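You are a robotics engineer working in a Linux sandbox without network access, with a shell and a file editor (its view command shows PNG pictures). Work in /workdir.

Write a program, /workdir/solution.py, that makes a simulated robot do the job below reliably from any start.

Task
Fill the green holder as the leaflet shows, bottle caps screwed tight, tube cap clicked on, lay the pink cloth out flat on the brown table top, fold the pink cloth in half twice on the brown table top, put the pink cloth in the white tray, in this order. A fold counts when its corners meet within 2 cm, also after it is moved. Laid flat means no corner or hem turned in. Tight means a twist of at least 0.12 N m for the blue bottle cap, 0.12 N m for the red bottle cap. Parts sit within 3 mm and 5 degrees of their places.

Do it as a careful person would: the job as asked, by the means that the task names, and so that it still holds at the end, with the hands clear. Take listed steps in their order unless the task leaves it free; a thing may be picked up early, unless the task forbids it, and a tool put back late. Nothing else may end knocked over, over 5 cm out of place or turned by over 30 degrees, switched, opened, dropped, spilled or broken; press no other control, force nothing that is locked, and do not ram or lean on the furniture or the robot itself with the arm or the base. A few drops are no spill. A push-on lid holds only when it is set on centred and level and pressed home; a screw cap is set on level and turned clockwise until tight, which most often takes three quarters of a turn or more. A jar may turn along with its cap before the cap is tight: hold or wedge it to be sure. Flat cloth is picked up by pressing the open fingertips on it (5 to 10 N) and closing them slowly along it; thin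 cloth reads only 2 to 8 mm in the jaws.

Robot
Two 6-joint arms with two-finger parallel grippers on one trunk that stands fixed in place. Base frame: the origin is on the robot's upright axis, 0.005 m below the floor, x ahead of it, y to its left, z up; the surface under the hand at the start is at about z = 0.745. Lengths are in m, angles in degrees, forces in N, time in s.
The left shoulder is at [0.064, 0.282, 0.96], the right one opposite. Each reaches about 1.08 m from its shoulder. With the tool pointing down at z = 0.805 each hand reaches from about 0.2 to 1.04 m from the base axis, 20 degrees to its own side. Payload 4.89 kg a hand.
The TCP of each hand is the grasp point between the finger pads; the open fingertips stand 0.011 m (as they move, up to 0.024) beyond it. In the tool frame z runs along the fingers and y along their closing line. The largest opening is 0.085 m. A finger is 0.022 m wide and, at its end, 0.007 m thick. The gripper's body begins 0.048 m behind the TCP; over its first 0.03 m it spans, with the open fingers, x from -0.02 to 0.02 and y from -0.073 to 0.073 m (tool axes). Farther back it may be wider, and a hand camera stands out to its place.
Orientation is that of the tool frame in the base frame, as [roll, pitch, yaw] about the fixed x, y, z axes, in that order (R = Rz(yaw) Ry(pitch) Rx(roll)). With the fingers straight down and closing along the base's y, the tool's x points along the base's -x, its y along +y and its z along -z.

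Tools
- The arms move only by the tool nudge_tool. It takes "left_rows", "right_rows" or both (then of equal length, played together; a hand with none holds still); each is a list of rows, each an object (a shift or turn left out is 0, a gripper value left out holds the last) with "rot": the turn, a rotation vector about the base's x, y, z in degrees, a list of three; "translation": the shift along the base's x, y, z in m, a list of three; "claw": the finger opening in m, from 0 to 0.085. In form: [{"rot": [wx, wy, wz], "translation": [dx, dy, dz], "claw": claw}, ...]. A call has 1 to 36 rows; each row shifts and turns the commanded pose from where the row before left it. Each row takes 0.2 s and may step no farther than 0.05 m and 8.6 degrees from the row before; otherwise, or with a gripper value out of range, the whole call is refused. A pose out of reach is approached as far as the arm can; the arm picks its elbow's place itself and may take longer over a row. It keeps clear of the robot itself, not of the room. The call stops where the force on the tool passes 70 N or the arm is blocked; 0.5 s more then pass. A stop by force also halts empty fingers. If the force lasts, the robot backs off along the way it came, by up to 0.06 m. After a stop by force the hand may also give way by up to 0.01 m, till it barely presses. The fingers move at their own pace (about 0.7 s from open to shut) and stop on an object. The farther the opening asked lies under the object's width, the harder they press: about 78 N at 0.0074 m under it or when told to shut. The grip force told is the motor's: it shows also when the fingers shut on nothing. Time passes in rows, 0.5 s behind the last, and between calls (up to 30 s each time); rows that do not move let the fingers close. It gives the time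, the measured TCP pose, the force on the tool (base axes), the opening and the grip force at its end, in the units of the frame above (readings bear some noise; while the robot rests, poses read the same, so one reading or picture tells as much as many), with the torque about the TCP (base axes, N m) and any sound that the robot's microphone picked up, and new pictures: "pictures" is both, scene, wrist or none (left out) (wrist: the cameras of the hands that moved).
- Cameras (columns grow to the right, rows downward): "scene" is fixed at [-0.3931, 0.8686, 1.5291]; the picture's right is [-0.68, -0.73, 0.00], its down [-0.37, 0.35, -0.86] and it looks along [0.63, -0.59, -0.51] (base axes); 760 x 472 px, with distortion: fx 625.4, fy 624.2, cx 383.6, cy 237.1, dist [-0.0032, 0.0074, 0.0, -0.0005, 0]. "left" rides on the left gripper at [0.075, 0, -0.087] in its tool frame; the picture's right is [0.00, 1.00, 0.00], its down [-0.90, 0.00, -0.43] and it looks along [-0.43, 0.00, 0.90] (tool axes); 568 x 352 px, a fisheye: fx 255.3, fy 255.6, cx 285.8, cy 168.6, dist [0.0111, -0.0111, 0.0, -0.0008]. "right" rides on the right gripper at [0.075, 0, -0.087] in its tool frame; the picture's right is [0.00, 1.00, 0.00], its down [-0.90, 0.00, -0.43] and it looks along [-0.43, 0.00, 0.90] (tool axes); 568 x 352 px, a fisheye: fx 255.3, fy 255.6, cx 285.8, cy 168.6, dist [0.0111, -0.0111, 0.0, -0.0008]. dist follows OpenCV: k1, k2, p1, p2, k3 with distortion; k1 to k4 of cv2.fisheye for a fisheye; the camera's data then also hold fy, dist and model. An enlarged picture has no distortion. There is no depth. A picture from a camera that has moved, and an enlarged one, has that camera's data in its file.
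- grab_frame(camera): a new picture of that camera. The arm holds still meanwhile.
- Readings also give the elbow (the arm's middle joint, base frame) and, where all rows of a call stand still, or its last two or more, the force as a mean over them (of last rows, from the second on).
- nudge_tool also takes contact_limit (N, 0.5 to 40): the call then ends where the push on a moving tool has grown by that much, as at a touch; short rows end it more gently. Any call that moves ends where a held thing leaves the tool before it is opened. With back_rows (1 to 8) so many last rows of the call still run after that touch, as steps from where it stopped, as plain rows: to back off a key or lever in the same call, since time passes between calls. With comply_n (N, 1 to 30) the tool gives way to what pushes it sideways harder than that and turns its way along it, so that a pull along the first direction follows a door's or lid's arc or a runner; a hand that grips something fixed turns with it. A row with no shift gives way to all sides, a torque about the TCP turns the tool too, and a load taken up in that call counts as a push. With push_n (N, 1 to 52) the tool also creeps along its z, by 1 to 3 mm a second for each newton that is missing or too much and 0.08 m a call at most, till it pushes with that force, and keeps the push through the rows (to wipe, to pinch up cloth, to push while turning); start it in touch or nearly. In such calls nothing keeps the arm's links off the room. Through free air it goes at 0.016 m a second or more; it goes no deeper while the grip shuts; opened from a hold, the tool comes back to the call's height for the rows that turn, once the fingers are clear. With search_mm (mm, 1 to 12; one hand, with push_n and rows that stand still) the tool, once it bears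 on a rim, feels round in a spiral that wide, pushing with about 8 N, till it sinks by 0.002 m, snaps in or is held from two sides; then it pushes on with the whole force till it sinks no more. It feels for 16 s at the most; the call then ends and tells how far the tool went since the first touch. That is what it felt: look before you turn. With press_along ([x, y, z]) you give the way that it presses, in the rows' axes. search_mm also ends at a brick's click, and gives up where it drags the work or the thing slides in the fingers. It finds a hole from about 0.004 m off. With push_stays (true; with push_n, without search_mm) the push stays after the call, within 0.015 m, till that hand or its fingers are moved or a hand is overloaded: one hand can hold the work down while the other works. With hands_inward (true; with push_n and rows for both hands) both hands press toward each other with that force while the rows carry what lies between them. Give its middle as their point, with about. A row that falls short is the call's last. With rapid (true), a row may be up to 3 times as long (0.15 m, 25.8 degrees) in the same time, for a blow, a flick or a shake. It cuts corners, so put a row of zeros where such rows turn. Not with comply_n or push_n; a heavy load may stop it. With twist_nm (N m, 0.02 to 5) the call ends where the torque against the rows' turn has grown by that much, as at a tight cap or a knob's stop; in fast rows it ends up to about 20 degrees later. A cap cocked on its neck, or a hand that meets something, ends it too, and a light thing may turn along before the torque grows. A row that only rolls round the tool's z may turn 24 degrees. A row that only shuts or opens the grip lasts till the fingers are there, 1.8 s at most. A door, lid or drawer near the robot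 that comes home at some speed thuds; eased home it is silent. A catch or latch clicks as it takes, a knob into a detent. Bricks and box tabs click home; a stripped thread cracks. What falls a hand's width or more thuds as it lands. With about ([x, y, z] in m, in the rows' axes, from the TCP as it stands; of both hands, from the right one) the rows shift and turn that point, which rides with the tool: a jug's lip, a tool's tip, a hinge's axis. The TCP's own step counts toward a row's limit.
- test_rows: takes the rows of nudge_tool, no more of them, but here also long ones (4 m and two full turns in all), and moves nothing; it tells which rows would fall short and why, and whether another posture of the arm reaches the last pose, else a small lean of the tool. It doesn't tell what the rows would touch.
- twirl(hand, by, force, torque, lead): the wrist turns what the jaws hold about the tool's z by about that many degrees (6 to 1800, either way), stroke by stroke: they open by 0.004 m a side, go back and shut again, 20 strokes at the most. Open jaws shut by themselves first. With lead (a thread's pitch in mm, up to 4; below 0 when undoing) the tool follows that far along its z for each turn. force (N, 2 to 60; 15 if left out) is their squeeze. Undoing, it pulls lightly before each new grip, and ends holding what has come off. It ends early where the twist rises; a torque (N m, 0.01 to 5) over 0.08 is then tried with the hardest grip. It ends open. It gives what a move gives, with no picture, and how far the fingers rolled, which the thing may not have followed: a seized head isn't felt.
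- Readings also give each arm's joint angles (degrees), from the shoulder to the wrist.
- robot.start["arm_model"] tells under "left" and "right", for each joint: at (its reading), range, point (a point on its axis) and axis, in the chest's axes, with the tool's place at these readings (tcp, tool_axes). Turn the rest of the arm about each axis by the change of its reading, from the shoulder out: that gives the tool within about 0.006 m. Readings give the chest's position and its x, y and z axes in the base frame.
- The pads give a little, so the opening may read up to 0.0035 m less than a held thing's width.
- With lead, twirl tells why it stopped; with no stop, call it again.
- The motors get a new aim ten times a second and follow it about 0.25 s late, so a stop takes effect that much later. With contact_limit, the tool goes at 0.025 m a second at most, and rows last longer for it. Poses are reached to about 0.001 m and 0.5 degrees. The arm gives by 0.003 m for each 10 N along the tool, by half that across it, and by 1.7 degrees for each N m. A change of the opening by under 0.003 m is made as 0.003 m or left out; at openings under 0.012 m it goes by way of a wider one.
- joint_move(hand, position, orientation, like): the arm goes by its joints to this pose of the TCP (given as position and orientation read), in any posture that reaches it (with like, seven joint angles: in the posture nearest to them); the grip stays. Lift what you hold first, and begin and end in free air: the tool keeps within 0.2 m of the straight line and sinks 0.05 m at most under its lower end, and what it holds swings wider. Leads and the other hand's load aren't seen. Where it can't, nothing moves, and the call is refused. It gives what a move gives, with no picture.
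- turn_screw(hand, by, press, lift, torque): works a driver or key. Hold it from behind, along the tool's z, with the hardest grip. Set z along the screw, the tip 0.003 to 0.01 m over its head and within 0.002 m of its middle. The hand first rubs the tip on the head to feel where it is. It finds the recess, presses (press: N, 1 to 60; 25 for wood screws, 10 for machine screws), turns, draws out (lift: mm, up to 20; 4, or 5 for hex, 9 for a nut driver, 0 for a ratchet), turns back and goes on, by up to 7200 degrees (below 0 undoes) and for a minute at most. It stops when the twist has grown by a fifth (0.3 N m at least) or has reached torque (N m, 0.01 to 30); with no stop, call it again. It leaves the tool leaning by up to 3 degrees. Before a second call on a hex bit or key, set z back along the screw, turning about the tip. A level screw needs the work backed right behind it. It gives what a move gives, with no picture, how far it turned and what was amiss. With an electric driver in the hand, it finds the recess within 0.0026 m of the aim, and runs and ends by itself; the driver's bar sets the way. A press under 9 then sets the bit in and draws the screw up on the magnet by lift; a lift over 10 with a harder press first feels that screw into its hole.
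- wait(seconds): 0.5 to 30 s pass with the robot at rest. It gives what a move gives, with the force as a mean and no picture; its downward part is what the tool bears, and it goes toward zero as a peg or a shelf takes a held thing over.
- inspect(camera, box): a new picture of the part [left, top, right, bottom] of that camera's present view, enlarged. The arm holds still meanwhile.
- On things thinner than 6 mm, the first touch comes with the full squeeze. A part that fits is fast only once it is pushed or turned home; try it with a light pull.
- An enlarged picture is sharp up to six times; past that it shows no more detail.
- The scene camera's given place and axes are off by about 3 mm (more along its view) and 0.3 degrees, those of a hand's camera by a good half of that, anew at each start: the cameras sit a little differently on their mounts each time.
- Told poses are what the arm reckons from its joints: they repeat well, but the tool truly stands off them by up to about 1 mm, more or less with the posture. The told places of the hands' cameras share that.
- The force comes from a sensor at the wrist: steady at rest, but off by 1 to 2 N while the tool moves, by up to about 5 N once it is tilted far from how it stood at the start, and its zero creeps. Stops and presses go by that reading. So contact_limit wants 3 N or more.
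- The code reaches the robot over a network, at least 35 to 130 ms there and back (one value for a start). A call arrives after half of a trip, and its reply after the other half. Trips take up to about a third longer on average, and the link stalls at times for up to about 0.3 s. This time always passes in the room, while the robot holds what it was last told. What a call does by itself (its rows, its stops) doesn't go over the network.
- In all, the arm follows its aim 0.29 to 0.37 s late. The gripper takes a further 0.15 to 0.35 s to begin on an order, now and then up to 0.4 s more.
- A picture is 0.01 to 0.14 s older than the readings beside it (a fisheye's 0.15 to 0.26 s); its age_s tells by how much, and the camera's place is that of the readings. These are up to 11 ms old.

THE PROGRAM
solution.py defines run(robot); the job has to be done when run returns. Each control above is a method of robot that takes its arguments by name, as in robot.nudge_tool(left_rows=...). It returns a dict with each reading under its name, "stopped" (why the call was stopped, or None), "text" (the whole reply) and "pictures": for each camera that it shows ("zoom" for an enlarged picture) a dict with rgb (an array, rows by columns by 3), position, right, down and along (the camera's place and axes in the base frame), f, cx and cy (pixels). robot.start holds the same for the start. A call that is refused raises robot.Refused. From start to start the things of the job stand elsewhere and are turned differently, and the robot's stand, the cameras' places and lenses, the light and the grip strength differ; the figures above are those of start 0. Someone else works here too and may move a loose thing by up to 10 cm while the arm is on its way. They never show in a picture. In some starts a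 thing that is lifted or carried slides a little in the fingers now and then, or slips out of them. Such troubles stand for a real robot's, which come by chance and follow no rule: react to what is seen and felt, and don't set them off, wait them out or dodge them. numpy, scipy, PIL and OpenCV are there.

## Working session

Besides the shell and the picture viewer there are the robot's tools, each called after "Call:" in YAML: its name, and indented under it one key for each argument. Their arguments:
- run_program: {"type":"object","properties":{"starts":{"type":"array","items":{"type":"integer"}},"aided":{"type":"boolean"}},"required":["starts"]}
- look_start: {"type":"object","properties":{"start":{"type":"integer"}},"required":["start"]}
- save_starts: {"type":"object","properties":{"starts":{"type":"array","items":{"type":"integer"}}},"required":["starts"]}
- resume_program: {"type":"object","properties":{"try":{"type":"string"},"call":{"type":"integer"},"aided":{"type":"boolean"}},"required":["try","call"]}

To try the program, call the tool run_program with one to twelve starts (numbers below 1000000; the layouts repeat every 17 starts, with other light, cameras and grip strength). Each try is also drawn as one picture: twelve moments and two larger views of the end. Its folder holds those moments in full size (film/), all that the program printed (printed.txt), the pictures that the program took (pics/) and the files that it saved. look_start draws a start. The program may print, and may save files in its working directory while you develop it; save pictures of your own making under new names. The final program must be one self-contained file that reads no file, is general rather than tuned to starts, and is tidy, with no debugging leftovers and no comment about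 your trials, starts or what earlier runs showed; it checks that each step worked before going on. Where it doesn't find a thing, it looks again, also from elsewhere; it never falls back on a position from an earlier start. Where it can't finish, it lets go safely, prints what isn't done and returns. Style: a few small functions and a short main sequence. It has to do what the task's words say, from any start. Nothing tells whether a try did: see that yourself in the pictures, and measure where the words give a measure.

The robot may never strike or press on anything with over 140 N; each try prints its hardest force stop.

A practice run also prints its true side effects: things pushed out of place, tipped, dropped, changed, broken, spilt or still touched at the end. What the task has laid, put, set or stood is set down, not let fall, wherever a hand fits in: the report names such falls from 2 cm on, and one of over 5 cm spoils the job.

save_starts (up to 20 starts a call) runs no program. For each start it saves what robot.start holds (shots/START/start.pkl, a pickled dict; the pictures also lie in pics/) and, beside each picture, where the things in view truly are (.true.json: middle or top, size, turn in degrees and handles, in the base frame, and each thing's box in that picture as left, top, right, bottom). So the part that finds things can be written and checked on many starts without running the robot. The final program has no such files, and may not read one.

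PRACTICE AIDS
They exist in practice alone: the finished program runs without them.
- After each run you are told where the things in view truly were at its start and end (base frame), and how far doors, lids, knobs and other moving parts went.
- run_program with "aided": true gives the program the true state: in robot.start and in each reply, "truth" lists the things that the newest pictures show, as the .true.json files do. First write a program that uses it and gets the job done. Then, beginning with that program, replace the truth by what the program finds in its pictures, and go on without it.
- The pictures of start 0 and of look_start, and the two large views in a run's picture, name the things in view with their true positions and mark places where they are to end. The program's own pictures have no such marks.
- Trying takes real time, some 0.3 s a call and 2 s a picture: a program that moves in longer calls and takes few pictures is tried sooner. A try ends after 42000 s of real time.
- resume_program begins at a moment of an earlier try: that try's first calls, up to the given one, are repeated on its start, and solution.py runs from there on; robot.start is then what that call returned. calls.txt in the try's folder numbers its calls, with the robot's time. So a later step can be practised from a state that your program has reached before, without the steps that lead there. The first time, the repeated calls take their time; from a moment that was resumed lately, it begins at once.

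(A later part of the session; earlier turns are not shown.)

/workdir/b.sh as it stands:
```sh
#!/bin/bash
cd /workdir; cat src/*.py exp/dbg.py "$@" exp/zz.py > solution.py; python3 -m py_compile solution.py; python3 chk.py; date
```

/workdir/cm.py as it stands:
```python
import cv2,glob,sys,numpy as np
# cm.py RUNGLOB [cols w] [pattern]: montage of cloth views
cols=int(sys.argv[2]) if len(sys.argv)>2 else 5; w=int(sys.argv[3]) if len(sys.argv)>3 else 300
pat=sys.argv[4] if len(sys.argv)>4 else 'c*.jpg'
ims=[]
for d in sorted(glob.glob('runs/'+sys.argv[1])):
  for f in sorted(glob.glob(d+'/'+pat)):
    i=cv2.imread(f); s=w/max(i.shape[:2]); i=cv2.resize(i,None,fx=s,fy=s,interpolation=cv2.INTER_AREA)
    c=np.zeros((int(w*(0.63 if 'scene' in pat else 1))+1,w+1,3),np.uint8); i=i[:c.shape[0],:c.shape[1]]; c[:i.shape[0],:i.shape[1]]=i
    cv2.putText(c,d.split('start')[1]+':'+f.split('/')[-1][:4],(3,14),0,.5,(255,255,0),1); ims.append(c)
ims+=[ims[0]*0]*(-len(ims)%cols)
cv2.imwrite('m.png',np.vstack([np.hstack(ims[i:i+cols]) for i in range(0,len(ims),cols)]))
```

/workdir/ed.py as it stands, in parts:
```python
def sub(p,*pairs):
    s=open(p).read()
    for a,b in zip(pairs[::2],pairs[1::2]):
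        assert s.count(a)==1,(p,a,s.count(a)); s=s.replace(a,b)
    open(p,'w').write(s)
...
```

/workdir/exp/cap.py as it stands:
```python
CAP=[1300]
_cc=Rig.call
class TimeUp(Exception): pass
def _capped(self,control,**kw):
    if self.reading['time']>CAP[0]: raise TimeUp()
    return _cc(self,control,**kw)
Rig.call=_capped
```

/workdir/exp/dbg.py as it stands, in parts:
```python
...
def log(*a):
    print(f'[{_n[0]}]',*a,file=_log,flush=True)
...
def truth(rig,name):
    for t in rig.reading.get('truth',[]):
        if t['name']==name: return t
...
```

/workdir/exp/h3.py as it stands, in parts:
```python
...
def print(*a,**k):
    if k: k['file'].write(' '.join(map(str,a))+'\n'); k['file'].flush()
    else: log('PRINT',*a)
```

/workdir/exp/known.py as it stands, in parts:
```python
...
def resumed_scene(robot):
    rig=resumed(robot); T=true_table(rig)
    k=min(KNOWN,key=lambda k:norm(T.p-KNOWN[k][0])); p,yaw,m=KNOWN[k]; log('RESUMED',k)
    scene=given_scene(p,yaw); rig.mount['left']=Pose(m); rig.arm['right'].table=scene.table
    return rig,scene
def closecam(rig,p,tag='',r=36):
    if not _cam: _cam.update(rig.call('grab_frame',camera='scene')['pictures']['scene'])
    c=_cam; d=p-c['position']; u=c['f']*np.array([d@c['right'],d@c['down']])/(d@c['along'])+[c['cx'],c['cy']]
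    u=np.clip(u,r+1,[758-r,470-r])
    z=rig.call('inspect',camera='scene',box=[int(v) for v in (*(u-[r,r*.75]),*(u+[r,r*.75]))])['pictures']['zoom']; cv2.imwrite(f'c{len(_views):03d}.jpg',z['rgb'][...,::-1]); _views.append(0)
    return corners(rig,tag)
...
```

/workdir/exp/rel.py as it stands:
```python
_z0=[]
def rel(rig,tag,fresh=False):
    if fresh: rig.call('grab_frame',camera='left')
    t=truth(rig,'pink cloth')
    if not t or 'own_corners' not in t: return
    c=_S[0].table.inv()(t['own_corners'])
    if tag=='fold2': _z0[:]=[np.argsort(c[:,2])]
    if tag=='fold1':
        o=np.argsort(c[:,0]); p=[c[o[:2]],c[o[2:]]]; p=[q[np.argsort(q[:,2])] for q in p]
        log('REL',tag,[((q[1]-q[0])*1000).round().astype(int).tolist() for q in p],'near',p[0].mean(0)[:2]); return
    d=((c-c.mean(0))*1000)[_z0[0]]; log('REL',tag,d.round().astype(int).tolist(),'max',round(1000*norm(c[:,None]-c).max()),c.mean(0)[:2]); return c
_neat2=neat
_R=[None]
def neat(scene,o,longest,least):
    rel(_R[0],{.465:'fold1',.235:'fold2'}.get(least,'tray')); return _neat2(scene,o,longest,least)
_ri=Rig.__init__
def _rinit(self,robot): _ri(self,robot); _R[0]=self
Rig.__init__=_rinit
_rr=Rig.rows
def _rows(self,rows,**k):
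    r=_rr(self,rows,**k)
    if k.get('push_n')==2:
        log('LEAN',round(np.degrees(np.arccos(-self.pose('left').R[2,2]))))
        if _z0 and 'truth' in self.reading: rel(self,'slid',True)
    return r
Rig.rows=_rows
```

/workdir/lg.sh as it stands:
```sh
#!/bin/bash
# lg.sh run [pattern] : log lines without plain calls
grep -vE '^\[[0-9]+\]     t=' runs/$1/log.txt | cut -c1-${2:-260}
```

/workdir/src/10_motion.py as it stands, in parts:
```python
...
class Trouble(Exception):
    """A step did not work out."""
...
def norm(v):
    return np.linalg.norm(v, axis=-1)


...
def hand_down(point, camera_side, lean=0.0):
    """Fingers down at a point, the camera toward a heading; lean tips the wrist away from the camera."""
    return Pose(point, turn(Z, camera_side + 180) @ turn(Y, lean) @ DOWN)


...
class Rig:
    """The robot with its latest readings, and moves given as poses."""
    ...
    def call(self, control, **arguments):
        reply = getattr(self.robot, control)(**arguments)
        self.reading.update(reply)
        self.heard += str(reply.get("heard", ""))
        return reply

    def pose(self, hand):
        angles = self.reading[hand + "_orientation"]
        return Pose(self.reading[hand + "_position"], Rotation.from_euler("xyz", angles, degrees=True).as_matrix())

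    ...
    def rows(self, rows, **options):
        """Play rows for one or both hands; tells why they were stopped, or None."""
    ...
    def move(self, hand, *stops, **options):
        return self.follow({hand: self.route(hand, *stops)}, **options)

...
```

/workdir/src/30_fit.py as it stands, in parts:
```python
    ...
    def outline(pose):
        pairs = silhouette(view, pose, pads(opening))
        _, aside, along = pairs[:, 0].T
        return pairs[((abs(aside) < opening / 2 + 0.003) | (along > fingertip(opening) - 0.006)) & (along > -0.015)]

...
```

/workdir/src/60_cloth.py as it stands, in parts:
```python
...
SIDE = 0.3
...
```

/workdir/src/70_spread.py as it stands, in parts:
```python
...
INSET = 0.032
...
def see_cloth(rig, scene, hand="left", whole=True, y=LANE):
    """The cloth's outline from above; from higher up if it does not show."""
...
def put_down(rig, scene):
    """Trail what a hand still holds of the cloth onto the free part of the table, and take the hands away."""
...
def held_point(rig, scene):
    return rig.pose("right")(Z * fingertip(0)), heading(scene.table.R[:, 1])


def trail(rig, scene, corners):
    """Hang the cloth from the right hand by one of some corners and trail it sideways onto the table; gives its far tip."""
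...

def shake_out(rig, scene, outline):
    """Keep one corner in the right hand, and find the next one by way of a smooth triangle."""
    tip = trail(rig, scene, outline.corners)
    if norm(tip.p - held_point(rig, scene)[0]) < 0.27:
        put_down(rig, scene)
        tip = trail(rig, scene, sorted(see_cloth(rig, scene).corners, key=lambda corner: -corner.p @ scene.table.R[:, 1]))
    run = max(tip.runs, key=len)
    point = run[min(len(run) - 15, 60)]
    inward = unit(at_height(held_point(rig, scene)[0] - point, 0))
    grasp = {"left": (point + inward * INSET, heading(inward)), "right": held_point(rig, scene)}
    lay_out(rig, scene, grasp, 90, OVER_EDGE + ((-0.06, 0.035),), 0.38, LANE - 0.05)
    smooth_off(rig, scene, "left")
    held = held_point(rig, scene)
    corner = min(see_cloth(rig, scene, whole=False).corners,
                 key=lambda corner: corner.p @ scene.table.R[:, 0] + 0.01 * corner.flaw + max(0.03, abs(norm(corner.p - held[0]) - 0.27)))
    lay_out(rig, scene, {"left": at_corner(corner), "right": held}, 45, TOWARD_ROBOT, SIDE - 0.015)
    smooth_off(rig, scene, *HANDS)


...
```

View /workdir/m.png

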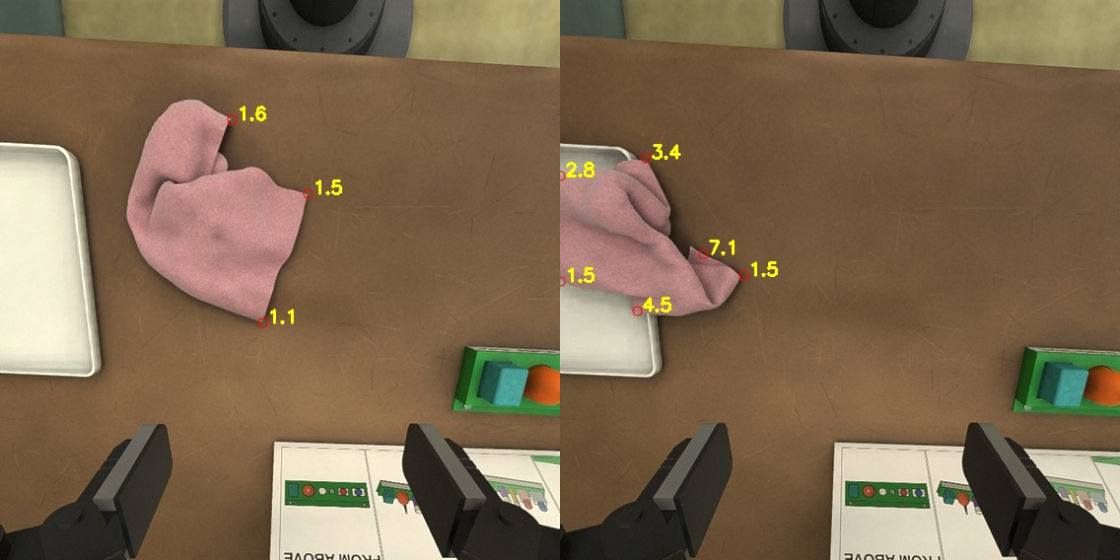

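```bash
cd /workdir && ls runs/081_start10/film; grep '^\[\(29\|3[01]\|[5-9]\)\]     ' runs/081_start10/log.txt | cut -c1-170; python3 - <<'EOF'
import cv2,numpy as np,glob
f=sorted(glob.glob('/workdir/runs/081_start10/film/*'))
a=[cv2.imread(i) for i in f]; print(a[0].shape)
a=[cv2.resize(i,(500,int(500*a[0].shape[0]/a[0].shape[1]))) for i in a[:12]]
cv2.imwrite('/workdir/m.png',np.vstack([np.hstack(a[i:i+3]) for i in (0,3,6,9)]))
EOF
```

```text
00_593s.png
01_593s.png
02_624s.png
03_624s.png
04_624s.png
05_657s.png
06_657s.png
07_694s.png
08_694s.png
09_694s.png
10_726s.png
11_726s.png
[6]     t=607.4 w=21 nudge  r:[0.5726, -0.0834, 0.7927] [179.9, 0.0, -135.6] F[0.7, -0.5, 0.4] T[0.05, 0.08, 0.01] w0.0402 g0.1 
[7]     t=609.3 w=22 nudge {'contact_limit': 8} r:[0.5736, -0.0844, 0.7632] [179.9, 0.1, -135.1] F[0.8, 0.1, 0.4] T[-0.05, 0.11, 0.01] w0.0402 g0.1 
[8]     t=618.1 w=39 nudge {'push_n': 7} r:[0.5739, -0.0841, 0.7624] [-179.9, 0.7, -135.1] F[0.9, 0.3, 6.7] T[-0.05, 0.09, 0.04] w0.0016 g54.5 
[9]     t=619.2 w=41 nudge  r:[0.5735, -0.0842, 0.7735] [-180.0, 0.5, -135.1] F[0.5, 0.0, -0.3] T[-0.04, 0.08, 0.04] w0.0016 g55.2 
[29]     t=680.4 w=195 nudge  r:[0.5659, -0.0011, 1.1909] [-179.9, -0.5, -93.2] F[0.2, -0.1, -0.4] T[0.0, 0.04, -0.07] w0.0023 g54.8 
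[30]     t=682.5 w=201 nudge {'rapid': True} r:[0.5659, -0.0008, 1.1905] [-179.9, -0.5, -93.2] F[0.5, 0.1, -0.7] T[-0.03, 0.07, -0.06] w0.0023 g54.5 
[31]     t=687.2 w=216 nudge  r:[0.5749, -0.422, 0.8004] [-179.9, 0.3, -92.8] F[0.1, -0.2, 0.0] T[0.01, 0.0, -0.07] w0.0023 g54.8 
(400, 640, 3)
```

View /workdir/m.png

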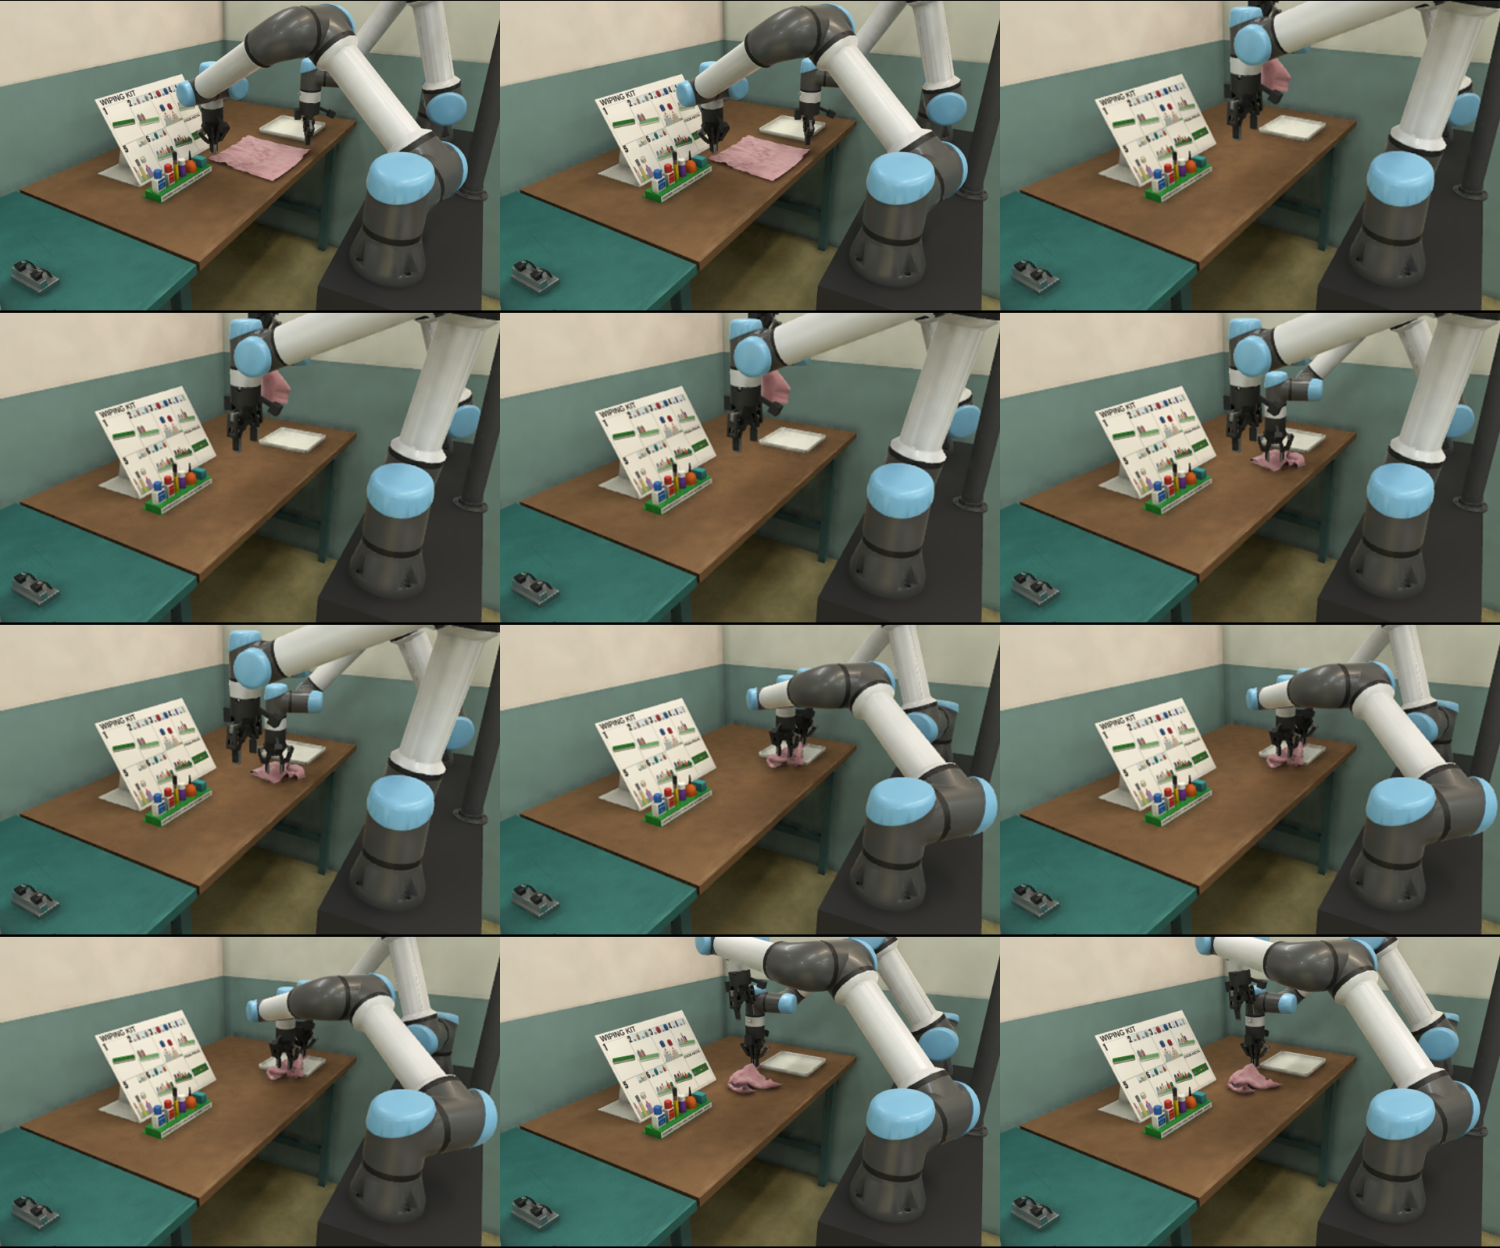

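```bash
cd /workdir && grep -n -i 'rapid' runs/081_start10/calls.txt | cut -c1-160; awk 'NR>=250 && NR<=256' runs/081_start10/calls.txt | cut -c1-120
cat > exp/i7.py <<'EOF'
def run(robot):
    rig,scene=resumed_scene(robot)
    rig.move('left',hand_down(scene.table([-0.33,0.55,0.25]),180))
    def look(tag):
        c=closecam(rig,rig.pose('right').p-Z*.22,tag,r=130)
    look('hang')
    def sh(seq,tag):
        rig.rows({"right": [{"translation": list(map(float,d))} for d in seq] + [{}] * 5}, rapid=True); look(tag)
    sh([-Z*.06,Z*.06]*2,'v06')
    sh([Z*.14,-Z*.14]*3,'v14')
    sh([Y*.07]+[-Y*.14,Y*.14]*3+[-Y*.07],'y14')
    sh([Z*.14,Z*.14,-Z*.14,-Z*.14]*2,'v28')
    sh([Y*.14]+[-Y*.14,-Y*.14,Y*.14,Y*.14]*2+[-Y*.14],'y28')
EOF
./b.sh exp/k0.py exp/c0.py exp/h1.py exp/res.py exp/known.py exp/i7.py
```

```text
250 659.2 s nudge_tool
251 672.5 s nudge_tool
252 674.7 s nudge_tool
253 675.8 s nudge_tool
254 680.4 s nudge_tool
255 682.5 s nudge_tool
256 687.2 s nudge_tool
UNUSEDM ['force']
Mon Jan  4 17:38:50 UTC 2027
```

Call:
resume_program:
  try: "runs/081_start10"
  call: 254
  aided: true

```text
start 10: the program ran to its end; ended at 682 s after 5 calls; force stops 0; side effects: wk cloth is still touched; picture: runs/082_start10/film.png
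truly, at the start (base frame, m): cleaner dropper bottle middle [0.646, 0.278, 0.777], turned -122.0 degrees; anti-static dropper bottle middle [0.571, 0.332, 0.777], turned -171.0 degrees; yellow dusting brush middle [0.522, 0.293, 0.744], turned 90.0 degrees; purple swab tube middle [0.527, 0.206, 0.773], turned 81.0 degrees; orange dust blower middle [0.648, -0.017, 0.783], turned -34.0 degrees; teal polishing block middle [0.588, 0.444, 0.763], turned 143.0 degrees; blue bottle cap middle [0.576, 0.174, 0.748], turned -175.0 degrees; red bottle cap middle [0.555, 0.037, 0.748], turned -148.0 degrees; white tube cap middle [0.656, 0.124, 0.745], turned 1.0 degrees; pink cloth middle [0.658, -0.137, 0.753], its own corners [[0.667, -0.08, 0.738], [0.727, -0.158, 0.738], [0.715, -0.253, 0.738], [0.602, -0.123, 0.742]], 29% lying open; brown table top top [0.774, -0.081, 0.737], turned -93.0 degrees; tray top [0.607, -0.403, 0.741], turned -93.0 degrees; white tray middle [0.607, -0.403, 0.747], turned -93.0 degrees; wiping kit leaflet middle [0.914, 0.103, 0.869], turned -92.0 degrees
truly, at the end (base frame, m): cleaner dropper bottle middle [0.734, 0.335, 0.781], turned -91.0 degrees; anti-static dropper bottle middle [0.732, 0.289, 0.781], turned -92.0 degrees; yellow dusting brush middle [0.73, 0.255, 0.798], turned 103.0 degrees; purple swab tube middle [0.729, 0.225, 0.777], turned 21.0 degrees; orange dust blower middle [0.727, 0.183, 0.787], turned -68.0 degrees; teal polishing block middle [0.724, 0.136, 0.767], turned 87.0 degrees; blue bottle cap middle [0.734, 0.335, 0.815], turned -70.0 degrees; red bottle cap middle [0.732, 0.289, 0.815], turned -32.0 degrees; white tube cap middle [0.729, 0.225, 0.811], turned -61.0 degrees; pink cloth middle [0.569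, 0.041, 1.094], its own corners [[0.553, -0.032, 1.163], [0.552, -0.008, 1.007], [0.509, 0.009, 1.129], [0.572, 0.004, 0.967]], 14% lying open; brown table top top [0.774, -0.081, 0.737], turned -93.0 degrees; tray top [0.607, -0.403, 0.741], turned -93.0 degrees
```

```bash
cd /workdir; ./lg.sh 082_start10 200 | tail -12; grep rapid runs/082_start10/log.txt | cut -c1-250; python3 cm.py '082_start10' 6 260
```

```text
    ~~~~~~~~^^^^^^^^^^^^^^^^^^^^^^^^^
  File "solution.py", line 1728, in _logged
    r=_call(self,control,**kw); _n[0]+=1
  File "solution.py", line 175, in call
    reply = getattr(self.robot, control)(**arguments)
           ~~~~~~~~~~~~^^
Refused: no such camera
Traceback (most recent call last):
  File "/workdir/cm.py", line 11, in <module>
    ims+=[ims[0]*0]*(-len(ims)%cols)
          ~~~^^^
IndexError: list index out of range
```

View /workdir/m.png

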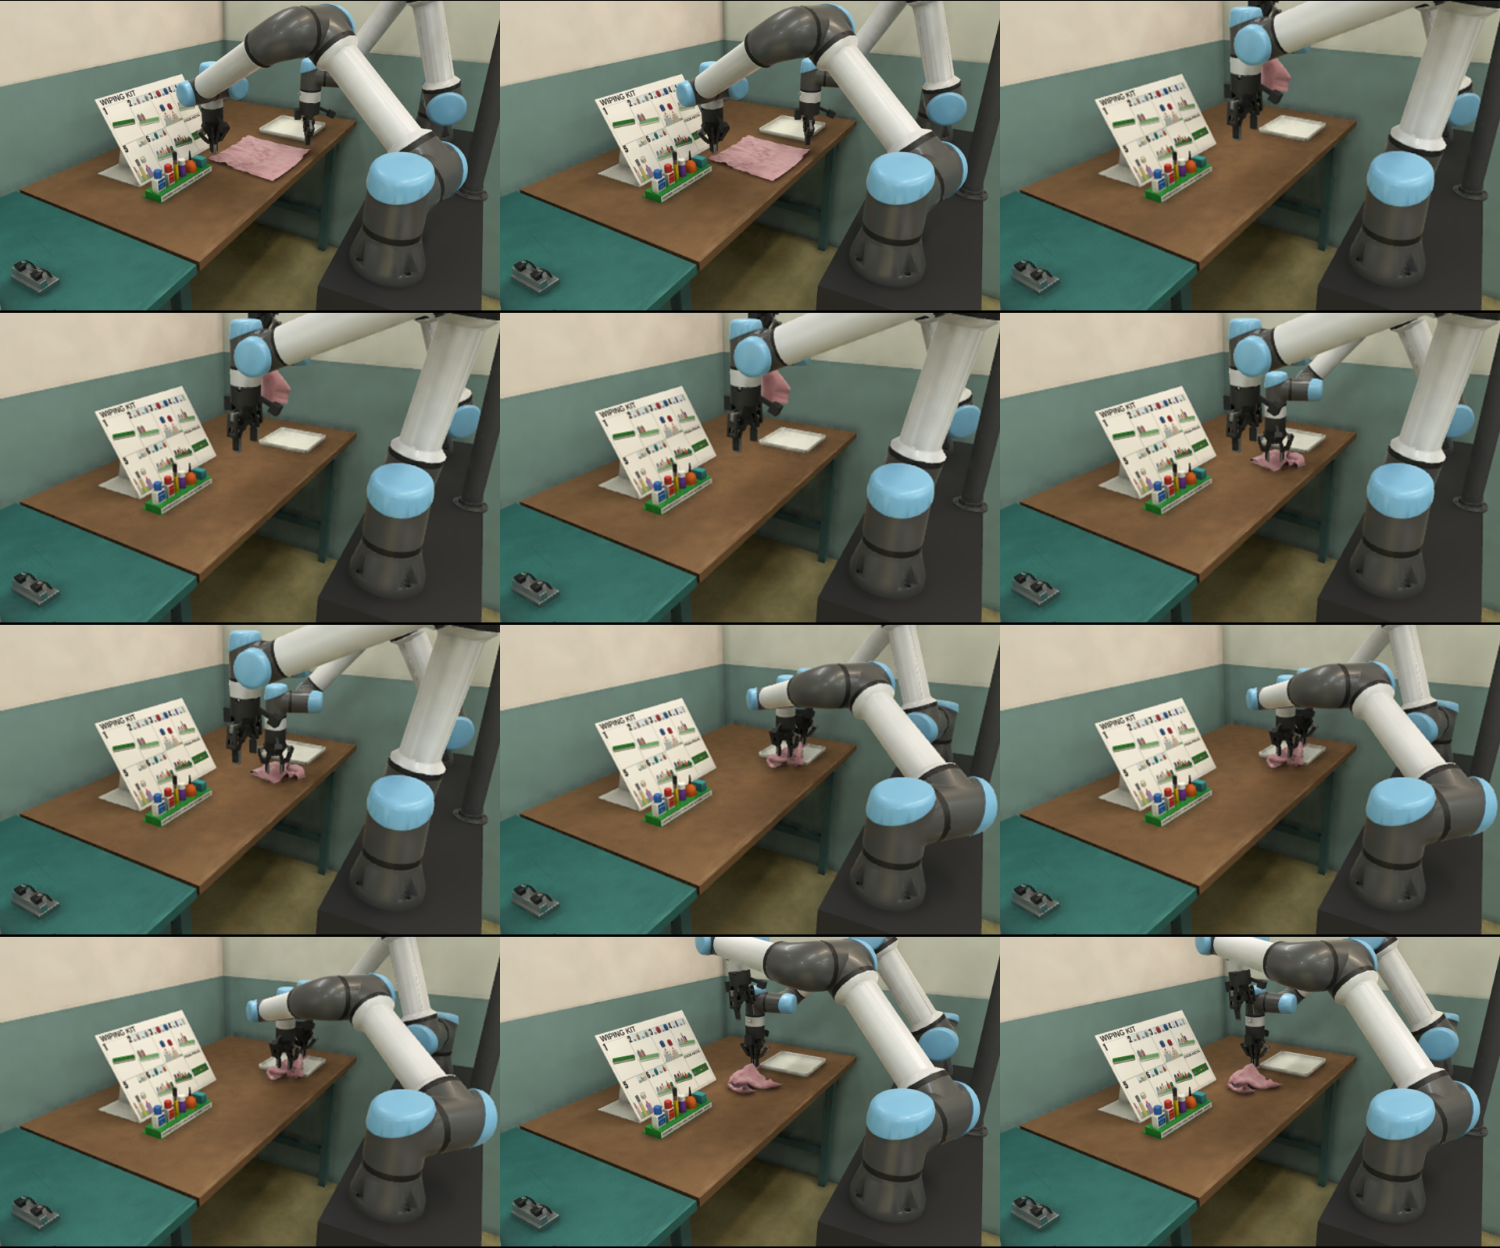

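```bash
cd /workdir && python3 - <<'EOF'
from ed import *
p='src/70_spread.py'
sub(p,'''    tip = trail(rig, scene, outline.corners)
    if norm(tip.p - held_point(rig, scene)[0]) < 0.27:
        put_down(rig, scene)
        tip = trail(rig, scene, sorted(see_cloth(rig, scene).corners, key=lambda corner: -corner.p @ scene.table.R[:, 1]))
    run = max(tip.runs, key=len)
''','''    run = max(trail_by_corner(rig, scene, outline.corners).runs, key=len)
''','''def shake_out(''','''def trail_by_corner(rig, scene, corners):
    """Trail the cloth, again and again by the tip that hung lowest, till its length shows that a corner is held."""
    for _ in range(4):
        tip = trail(rig, scene, corners)
        if norm(tip.p - held_point(rig, scene)[0]) > 0.265:
            return tip
        put_down(rig, scene)
        corners = sorted(see_cloth(rig, scene).corners, key=lambda corner: -corner.p @ scene.table.R[:, 1])
    raise Trouble("no corner of the cloth was caught")


def shake_out(''',
'''    corner = min(see_cloth(rig, scene, whole=False).corners,
                 key=lambda corner: corner.p @ scene.table.R[:, 0] + 0.01 * corner.flaw + max(0.03, abs(norm(corner.p - held[0]) - 0.27)))
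''','''    misplaced = lambda corner: max(0.04, abs(norm(corner.p - held[0]) - (SIDE - INSET))) * 2 + corner.p @ scene.table.R[:, 0]
    corner = min(see_cloth(rig, scene, whole=False).corners, key=lambda corner: misplaced(corner) + 0.01 * corner.flaw)
''')
EOF
cat > exp/hang.py <<'EOF'
_rr2=Rig.rows
def _rows2(self,rows,**k):
    if not k.get('rapid') or 'truth' not in self.reading: return _rr2(self,rows,**k)
    def L():
        self.call('grab_frame',camera='scene'); t=truth(self,'pink cloth')
        return t and sorted(np.round(self.pose('right').p[2]-.0245-np.array(t['own_corners'])[:,2],2).tolist())
    a=L(); _rr2(self,rows,**k); b=L()
    r=_rr2(self,{"right": [{"translation": [0,0,d]} for d in (.14,-.14)*3] + [{}] * 3}, rapid=True); log('HANG',a,b,L()); return r
Rig.rows=_rows2
EOF
sed -i 's/CAP=\[1300\]/CAP=[1150]/' exp/cap.py
./b.sh exp/k0.py exp/c0.py exp/h1.py exp/rel.py exp/hang.py exp/cap.py
```

```text
UNUSEDM ['force']
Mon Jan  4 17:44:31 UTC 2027
```

Call:
run_program:
  starts: [19,21,22,23,24,28,29,102]
  aided: true

```text
start 19: the program ran to its end; ended at 1154 s after 466 calls; force stops 1, the hardest at 85 N; side effects: wk cloth is still touched; picture: runs/083_start19/film.png
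truly, at the start (base frame, m): cleaner dropper bottle middle [0.646, 0.298, 0.785], turned -1.0 degrees; anti-static dropper bottle middle [0.573, 0.154, 0.785], turned 64.0 degrees; yellow dusting brush middle [0.688, 0.41, 0.752], turned 119.0 degrees; purple swab tube middle [0.538, 0.099, 0.781], turned 175.0 degrees; orange dust blower middle [0.638, 0.01, 0.791], turned -38.0 degrees; teal polishing block middle [0.564, 0.402, 0.771], turned -147.0 degrees; blue bottle cap middle [0.677, 0.085, 0.756], turned 100.0 degrees; red bottle cap middle [0.624, 0.195, 0.756], turned -74.0 degrees; white tube cap middle [0.635, 0.504, 0.753], turned 64.0 degrees; pink cloth middle [0.694, -0.066, 0.762], its own corners [[0.692, 0.002, 0.746], [0.77, -0.065, 0.747], [0.789, -0.159, 0.746], [0.614, -0.071, 0.746]], 33% lying open; brown table top top [0.833, -0.053, 0.745], turned -91.0 degrees; tray top [0.676, -0.379, 0.749], turned -91.0 degrees; white tray middle [0.676, -0.379, 0.755], turned -91.0 degrees
truly, at the end (base frame, m): cleaner dropper bottle middle [0.781, 0.362, 0.789], turned 89.0 degrees; anti-static dropper bottle middle [0.78, 0.316, 0.789], turned 87.0 degrees; yellow dusting brush middle [0.779, 0.281, 0.806], turned 41.0 degrees; purple swab tube middle [0.779, 0.252, 0.785], turned 116.0 degrees; orange dust blower middle [0.779, 0.209, 0.795], turned -70.0 degrees; teal polishing block middle [0.776, 0.163, 0.775], turned -91.0 degrees; blue bottle cap middle [0.781, 0.362, 0.823], turned -147.0 degrees; red bottle cap middle [0.78, 0.316, 0.823], turned -172.0 degrees; white tube cap middle [0.779, 0.252, 0.819], turned -28.0 degrees; pink cloth middle [0.665, -0.341, 0.755], its own corners [[0.737, -0.273, 0.751], [0.741, -0.284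, 0.754], [0.725, -0.275, 0.76], [0.74, -0.278, 0.75]], 24% lying open; brown table top top [0.833, -0.053, 0.745], turned -91.0 degrees; tray top [0.663, -0.356, 0.749], turned -91.0 degrees; white tray middle [0.663, -0.356, 0.755], turned -91.0 degrees
Trying again: the hand was stopped on its way: stopped in row 6 (left hand): the force on the tool passed its limit at 85 N (the readings are from after the stop); the commanded pose is now the measured one
Trying again: the block is no longer where it was
Trying again: the corners of the folded cloth do not meet

start 21: the program ran to its end; ended at 1152 s after 458 calls; force stops 0; side effects: wk tray was pushed out of place; wk tray is still touched; picture: runs/083_start21/film.png
truly, at the start (base frame, m): cleaner dropper bottle middle [0.679, 0.454, 0.781], turned -79.0 degrees; anti-static dropper bottle middle [0.707, 0.061, 0.781], turned -43.0 degrees; yellow dusting brush middle [0.598, 0.411, 0.747], turned 85.0 degrees; purple swab tube middle [0.702, 0.197, 0.776], turned -23.0 degrees; orange dust blower middle [0.564, 0.171, 0.786], turned -131.0 degrees; teal polishing block middle [0.58, 0.282, 0.766], turned -173.0 degrees; blue bottle cap middle [0.63, 0.277, 0.752], turned -25.0 degrees; red bottle cap middle [0.529, 0.432, 0.752], turned 18.0 degrees; white tube cap middle [0.661, 0.508, 0.748], turned -117.0 degrees; pink cloth middle [0.854, 0.024, 0.756], its own corners [[0.846, 0.093, 0.741], [0.914, 0.021, 0.741], [0.939, -0.08, 0.741], [0.778, 0.029, 0.741]], 31% lying open; brown table top top [0.858, 0.049, 0.74], turned -86.0 degrees; tray top [0.732, -0.291, 0.744], turned -86.0 degrees; white tray middle [0.732, -0.291, 0.75], turned -86.0 degrees
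truly, at the end (base frame, m): cleaner dropper bottle middle [0.768, 0.457, 0.785], turned -87.0 degrees; anti-static dropper bottle middle [0.772, 0.411, 0.785], turned 95.0 degrees; yellow dusting brush middle [0.775, 0.378, 0.802], turned 49.0 degrees; purple swab tube middle [0.776, 0.347, 0.78], turned -92.0 degrees; orange dust blower middle [0.78, 0.304, 0.79], turned -171.0 degrees; teal polishing block middle [0.782, 0.259, 0.77], turned -86.0 degrees; blue bottle cap middle [0.768, 0.457, 0.818], turned 67.0 degrees; red bottle cap middle [0.772, 0.411, 0.818], turned 97.0 degrees; white tube cap middle [0.776, 0.347, 0.814], turned -65.0 degrees; pink cloth middle [0.708, -0.236, 0.749], its own corners [[0.779, -0.163, 0.748], [0.779, -0.168, 0.758], [0.765, -0.161, 0.753], [0.773, -0.164, 0.745]], 26% lying open; brown table top top [0.858, 0.049, 0.74], turned -86.0 degrees; tray top [0.706, -0.244, 0.744], turned -86.0 degrees; white tray middle [0.706, -0.244, 0.75], turned -86.0 degrees
Trying again: the cloth has slipped out
Trying again: the cloth has slipped out

start 22: the program ran to its end; ended at 1150 s after 461 calls; force stops 1, the hardest at 97 N; side effects: none; picture: runs/083_start22/film.png
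truly, at the start (base frame, m): cleaner dropper bottle middle [0.627, 0.224, 0.79], turned -103.0 degrees; anti-static dropper bottle middle [0.814, 0.061, 0.79], turned 144.0 degrees; yellow dusting brush middle [0.683, 0.193, 0.756], turned 83.0 degrees; purple swab tube middle [0.636, 0.083, 0.785], turned -5.0 degrees; orange dust blower middle [0.741, 0.437, 0.795], turned -173.0 degrees; teal polishing block middle [0.536, 0.228, 0.775], turned 164.0 degrees; blue bottle cap middle [0.587, 0.334, 0.761], turned 125.0 degrees; red bottle cap middle [0.704, 0.309, 0.761], turned 167.0 degrees; white tube cap middle [0.5, 0.098, 0.757], turned -20.0 degrees; pink cloth middle [0.777, -0.052, 0.767], its own corners [[0.792, 0.008, 0.75], [0.838, -0.08, 0.757], [0.817, -0.175, 0.75], [0.727, -0.027, 0.766]], 28% lying open; brown table top top [0.827, -0.087, 0.75], turned -93.0 degrees; tray top [0.662, -0.41, 0.753], turned -93.0 degrees; white tray middle [0.662, -0.41, 0.759], turned -93.0 degrees; wiping kit leaflet middle [0.973, 0.076, 0.882], turned -86.0 degrees
truly, at the end (base frame, m): purple swab tube middle [0.781, 0.219, 0.79], turned -65.0 degrees; orange dust blower middle [0.779, 0.176, 0.799], turned 109.0 degrees; teal polishing block middle [0.776, 0.129, 0.779], turned 88.0 degrees; white tube cap middle [0.781, 0.219, 0.824], turned 66.0 degrees; pink cloth middle [0.66, -0.11, 0.753], its own corners [[0.528, -0.256, 0.759], [0.524, 0.03, 0.75], [0.808, 0.025, 0.755], [0.802, -0.228, 0.759]], 89% lying open; brown table top top [0.827, -0.087, 0.75], turned -93.0 degrees; tray top [0.664, -0.41, 0.753], turned -93.0 degrees; wiping kit leaflet middle [0.973, 0.076, 0.882], turned -86.0 degrees; white tray middle [0.664, -0.41, 0.759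], turned -93.0 degrees
Trying again: the brush is no longer where it was
Trying again: the hands were stopped: stopped in row 3 (right hand): the force on the tool passed its limit at 97 N (the readings are from after the stop); the commanded pose is now the measured one

start 23: the program ran to its end; ended at 983 s after 381 calls; force stops 0; side effects: none; picture: runs/083_start23/film.png
truly, at the start (base frame, m): cleaner dropper bottle middle [0.67, 0.203, 0.782], turned 97.0 degrees; anti-static dropper bottle middle [0.816, 0.439, 0.782], turned -89.0 degrees; yellow dusting brush middle [0.547, 0.352, 0.749], turned 97.0 degrees; purple swab tube middle [0.564, 0.139, 0.778], turned 50.0 degrees; orange dust blower middle [0.686, 0.34, 0.788], turned -91.0 degrees; teal polishing block middle [0.764, 0.09, 0.768], turned 157.0 degrees; blue bottle cap middle [0.662, 0.407, 0.753], turned 69.0 degrees; red bottle cap middle [0.668, 0.279, 0.753], turned 72.0 degrees; white tube cap middle [0.581, 0.185, 0.75], turned 121.0 degrees; pink cloth middle [0.791, -0.087, 0.758], its own corners [[0.814, -0.033, 0.742], [0.85, -0.124, 0.742], [0.829, -0.207, 0.742], [0.733, -0.062, 0.744]], 29% lying open; brown table top top [0.805, -0.058, 0.742], turned -96.0 degrees; tray top [0.62, -0.369, 0.746], turned -96.0 degrees; white tray middle [0.62, -0.369, 0.752], turned -96.0 degrees; wiping kit leaflet middle [0.976, 0.233, 0.874], turned -87.0 degrees
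truly, at the end (base frame, m): cleaner dropper bottle middle [0.791, 0.359, 0.786], turned -97.0 degrees; anti-static dropper bottle middle [0.786, 0.313, 0.786], turned -95.0 degrees; yellow dusting brush middle [0.782, 0.28, 0.803], turned 54.0 degrees; purple swab tube middle [0.779, 0.25, 0.782], turned -13.0 degrees; orange dust blower middle [0.774, 0.209, 0.792], turned -37.0 degrees; teal polishing block middle [0.768, 0.162, 0.772], turned 84.0 degrees; blue bottle cap middle [0.791, 0.359, 0.819], turned 167.0 degrees; red bottle cap middle [0.786, 0.313, 0.819], turned 128.0 degrees; white tube cap middle [0.779, 0.25, 0.816], turned 56.0 degrees; pink cloth middle [0.625, -0.364, 0.75], its own corners [[0.699, -0.308, 0.746], [0.696, -0.305, 0.752], [0.712, -0.31, 0.749], [0.711, -0.309, 0.747]], 26% lying open; brown table top top [0.805, -0.058, 0.742], turned -96.0 degrees; tray top [0.622, -0.369, 0.746], turned -96.0 degrees; white tray middle [0.622, -0.369, 0.752], turned -96.0 degrees

start 24: the program ran to its end; ended at 875 s after 351 calls; force stops 0; side effects: none; picture: runs/083_start24/film.png
truly, at the start (base frame, m): cleaner dropper bottle middle [0.802, 0.005, 0.777], turned 20.0 degrees; anti-static dropper bottle middle [0.735, 0.086, 0.777], turned -100.0 degrees; yellow dusting brush middle [0.544, 0.223, 0.744], turned 90.0 degrees; purple swab tube middle [0.691, 0.259, 0.773], turned 140.0 degrees; orange dust blower middle [0.704, 0.453, 0.783], turned 63.0 degrees; teal polishing block middle [0.553, 0.08, 0.763], turned 152.0 degrees; blue bottle cap middle [0.569, 0.339, 0.748], turned 88.0 degrees; red bottle cap middle [0.616, 0.304, 0.748], turned 95.0 degrees; white tube cap middle [0.708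, 0.137, 0.745], turned 24.0 degrees; pink cloth middle [0.729, -0.089, 0.755], its own corners [[0.739, -0.032, 0.738], [0.792, -0.121, 0.742], [0.794, -0.203, 0.738], [0.667, -0.07, 0.738]], 30% lying open; brown table top top [0.824, -0.085, 0.737], turned -89.0 degrees; tray top [0.678, -0.416, 0.741], turned -89.0 degrees; white tray middle [0.678, -0.416, 0.747], turned -89.0 degrees
truly, at the end (base frame, m): cleaner dropper bottle middle [0.759, 0.327, 0.781], turned 89.0 degrees; anti-static dropper bottle middle [0.76, 0.281, 0.781], turned -90.0 degrees; yellow dusting brush middle [0.76, 0.247, 0.799], turned 61.0 degrees; purple swab tube middle [0.761, 0.217, 0.777], turned 67.0 degrees; orange dust blower middle [0.761, 0.175, 0.787], turned -11.0 degrees; teal polishing block middle [0.762, 0.128, 0.767], turned 91.0 degrees; blue bottle cap middle [0.759, 0.327, 0.815], turned 160.0 degrees; red bottle cap middle [0.76, 0.281, 0.815], turned -5.0 degrees; white tube cap middle [0.761, 0.217, 0.811], turned 98.0 degrees; pink cloth middle [0.691, -0.409, 0.756], its own corners [[0.725, -0.323, 0.746], [0.746, -0.34, 0.754], [0.76, -0.35, 0.759], [0.738, -0.361, 0.742]], 25% lying open; brown table top top [0.824, -0.085, 0.737], turned -89.0 degrees; tray top [0.681, -0.414, 0.741], turned -89.0 degrees; white tray middle [0.681, -0.414, 0.747], turned -89.0 degrees
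Trying again: the cloth has slipped out

start 28: the program ran to its end; ended at 1152 s after 432 calls; force stops 0; side effects: none; picture: runs/083_start28/film.png
truly, at the start (base frame, m): cleaner dropper bottle middle [0.575, 0.297, 0.771], turned 47.0 degrees; anti-static dropper bottle middle [0.669, 0.069, 0.771], turned 106.0 degrees; yellow dusting brush middle [0.49, 0.291, 0.737], turned 91.0 degrees; purple swab tube middle [0.583, 0.4, 0.766], turned -93.0 degrees; orange dust blower middle [0.547, 0.033, 0.776], turned 87.0 degrees; teal polishing block middle [0.6, 0.236, 0.756], turned -120.0 degrees; blue bottle cap middle [0.538, 0.136, 0.742], turned -5.0 degrees; red bottle cap middle [0.539, 0.199, 0.742], turned -71.0 degrees; white tube cap middle [0.464, 0.171, 0.738], turned 103.0 degrees; pink cloth middle [0.728, -0.08, 0.745], its own corners [[0.729, -0.019, 0.731], [0.794, -0.095, 0.731], [0.805, -0.187, 0.731], [0.666, -0.075, 0.733]], 31% lying open; brown table top top [0.776, -0.091, 0.73], turned -92.0 degrees; tray top [0.614, -0.415, 0.734], turned -92.0 degrees; white tray middle [0.614, -0.415, 0.74], turned -92.0 degrees; wiping kit leaflet middle [0.903, 0.244, 0.863], turned -87.0 degrees
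truly, at the end (base frame, m): cleaner dropper bottle middle [0.732, 0.324, 0.775], turned 89.0 degrees; anti-static dropper bottle middle [0.73, 0.278, 0.775], turned -93.0 degrees; yellow dusting brush middle [0.729, 0.244, 0.792], turned 58.0 degrees; purple swab tube middle [0.728, 0.214, 0.771], turned 175.0 degrees; orange dust blower middle [0.727, 0.172, 0.78], turned 55.0 degrees; teal polishing block middle [0.724, 0.125, 0.76], turned -92.0 degrees; blue bottle cap middle [0.732, 0.324, 0.808], turned 98.0 degrees; red bottle cap middle [0.73, 0.278, 0.808], turned 25.0 degrees; white tube cap middle [0.728, 0.214, 0.805], turned 43.0 degrees; pink cloth middle [0.517, -0.053, 0.74], its own corners [[0.58, 0.01, 0.745], [0.588, 0.019, 0.742], [0.594, 0.016, 0.739], [0.58, 0.004, 0.745]], 26% lying open; brown table top top [0.776, -0.091, 0.73], turned -92.0 degrees; tray top [0.605, -0.392, 0.734], turned -93.0 degrees; white tray middle [0.605, -0.392, 0.74], turned -93.0 degrees
Trying again: the hands cannot get at the cloth

start 29: the program ran to its end; ended at 976 s after 362 calls; force stops 0; side effects: none; picture: runs/083_start29/film.png
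truly, at the start (base frame, m): cleaner dropper bottle middle [0.769, 0.109, 0.788], turned -34.0 degrees; anti-static dropper bottle middle [0.75, 0.439, 0.788], turned 174.0 degrees; yellow dusting brush middle [0.568, 0.337, 0.754], turned 75.0 degrees; purple swab tube middle [0.714, 0.111, 0.783], turned 170.0 degrees; orange dust blower middle [0.735, 0.334, 0.793], turned -18.0 degrees; teal polishing block middle [0.599, 0.222, 0.773], turned 3.0 degrees; blue bottle cap middle [0.736, 0.19, 0.759], turned 40.0 degrees; red bottle cap middle [0.656, 0.212, 0.759], turned 46.0 degrees; white tube cap middle [0.661, 0.285, 0.755], turned -150.0 degrees; pink cloth middle [0.787, -0.061, 0.762], its own corners [[0.78, 0.01, 0.748], [0.856, -0.033, 0.748], [0.888, -0.177, 0.748], [0.653, -0.083, 0.748]], 39% lying open; brown table top top [0.887, -0.047, 0.747], turned -87.0 degrees; tray top [0.754, -0.385, 0.751], turned -87.0 degrees; white tray middle [0.754, -0.385, 0.757], turned -87.0 degrees
truly, at the end (base frame, m): cleaner dropper bottle middle [0.805, 0.362, 0.792], turned 91.0 degrees; anti-static dropper bottle middle [0.807, 0.316, 0.792], turned 93.0 degrees; yellow dusting brush middle [0.809, 0.282, 0.809], turned 108.0 degrees; purple swab tube middle [0.811, 0.252, 0.787], turned 116.0 degrees; orange dust blower middle [0.813, 0.209, 0.797], turned -74.0 degrees; teal polishing block middle [0.815, 0.164, 0.777], turned 93.0 degrees; blue bottle cap middle [0.805, 0.362, 0.825], turned 137.0 degrees; red bottle cap middle [0.807, 0.316, 0.825], turned -29.0 degrees; white tube cap middle [0.811, 0.252, 0.821], turned 137.0 degrees; pink cloth middle [0.759, -0.38, 0.755], its own corners [[0.828, -0.306, 0.752], [0.82, -0.313, 0.767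], [0.832, -0.311, 0.756], [0.833, -0.31, 0.753]], 26% lying open; brown table top top [0.887, -0.047, 0.747], turned -87.0 degrees; tray top [0.758, -0.384, 0.751], turned -87.0 degrees; white tray middle [0.758, -0.384, 0.757], turned -87.0 degrees
Trying again: the cloth has slipped out

start 102: the program ran to its end; ended at 1150 s after 452 calls; force stops 0; side effects: none; picture: runs/083_start102/film.png
truly, at the start (base frame, m): cleaner dropper bottle middle [0.561, 0.352, 0.786], turned 115.0 degrees; anti-static dropper bottle middle [0.578, 0.288, 0.786], turned 144.0 degrees; yellow dusting brush middle [0.502, 0.246, 0.752], turned 94.0 degrees; purple swab tube middle [0.445, 0.39, 0.781], turned -179.0 degrees; orange dust blower middle [0.478, 0.055, 0.791], turned 39.0 degrees; teal polishing block middle [0.612, 0.113, 0.771], turned -70.0 degrees; blue bottle cap middle [0.64, 0.057, 0.757], turned 42.0 degrees; red bottle cap middle [0.622, 0.224, 0.757], turned -147.0 degrees; white tube cap middle [0.551, 0.164, 0.753], turned -112.0 degrees; pink cloth middle [0.674, -0.115, 0.762], its own corners [[0.675, -0.05, 0.746], [0.746, -0.127, 0.746], [0.755, -0.219, 0.746], [0.593, -0.125, 0.746]], 31% lying open; brown table top top [0.764, -0.073, 0.745], turned -85.0 degrees; tray top [0.644, -0.415, 0.749], turned -85.0 degrees; white tray middle [0.644, -0.415, 0.755], turned -85.0 degrees; wiping kit leaflet middle [0.932, 0.185, 0.878], turned -72.0 degrees
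truly, at the end (base frame, m): cleaner dropper bottle middle [0.668, 0.332, 0.79], turned 94.0 degrees; anti-static dropper bottle middle [0.672, 0.287, 0.79], turned 95.0 degrees; yellow dusting brush middle [0.675, 0.253, 0.807], turned 65.0 degrees; purple swab tube middle [0.678, 0.224, 0.785], turned 97.0 degrees; orange dust blower middle [0.681, 0.182, 0.795], turned 18.0 degrees; teal polishing block middle [0.685, 0.134, 0.775], turned -84.0 degrees; blue bottle cap middle [0.668, 0.332, 0.823], turned -24.0 degrees; red bottle cap middle [0.672, 0.287, 0.823], turned 114.0 degrees; white tube cap middle [0.678, 0.224, 0.819], turned 179.0 degrees; pink cloth middle [0.573, -0.102, 0.748], its own corners [[0.445, -0.259, 0.75], [0.418, 0.024, 0.746], [0.696, 0.055, 0.757], [0.703, -0.215, 0.765]], 91% lying open; brown table top top [0.764, -0.073, 0.745], turned -85.0 degrees; tray top [0.644, -0.415, 0.749], turned -85.0 degrees; white tray middle [0.644, -0.415, 0.755], turned -85.0 degrees; wiping kit leaflet middle [0.932, 0.185, 0.878], turned -72.0 degrees
Trying again: the hand was stopped on its way: stopped in row 7 (left hand): the held thing left the tool; the commanded pose is now the measured one
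Trying again: the blue cap is no longer where it was
Trying again: the hands cannot get at the cloth
Trying again: the hands cannot get at the table's edge
```

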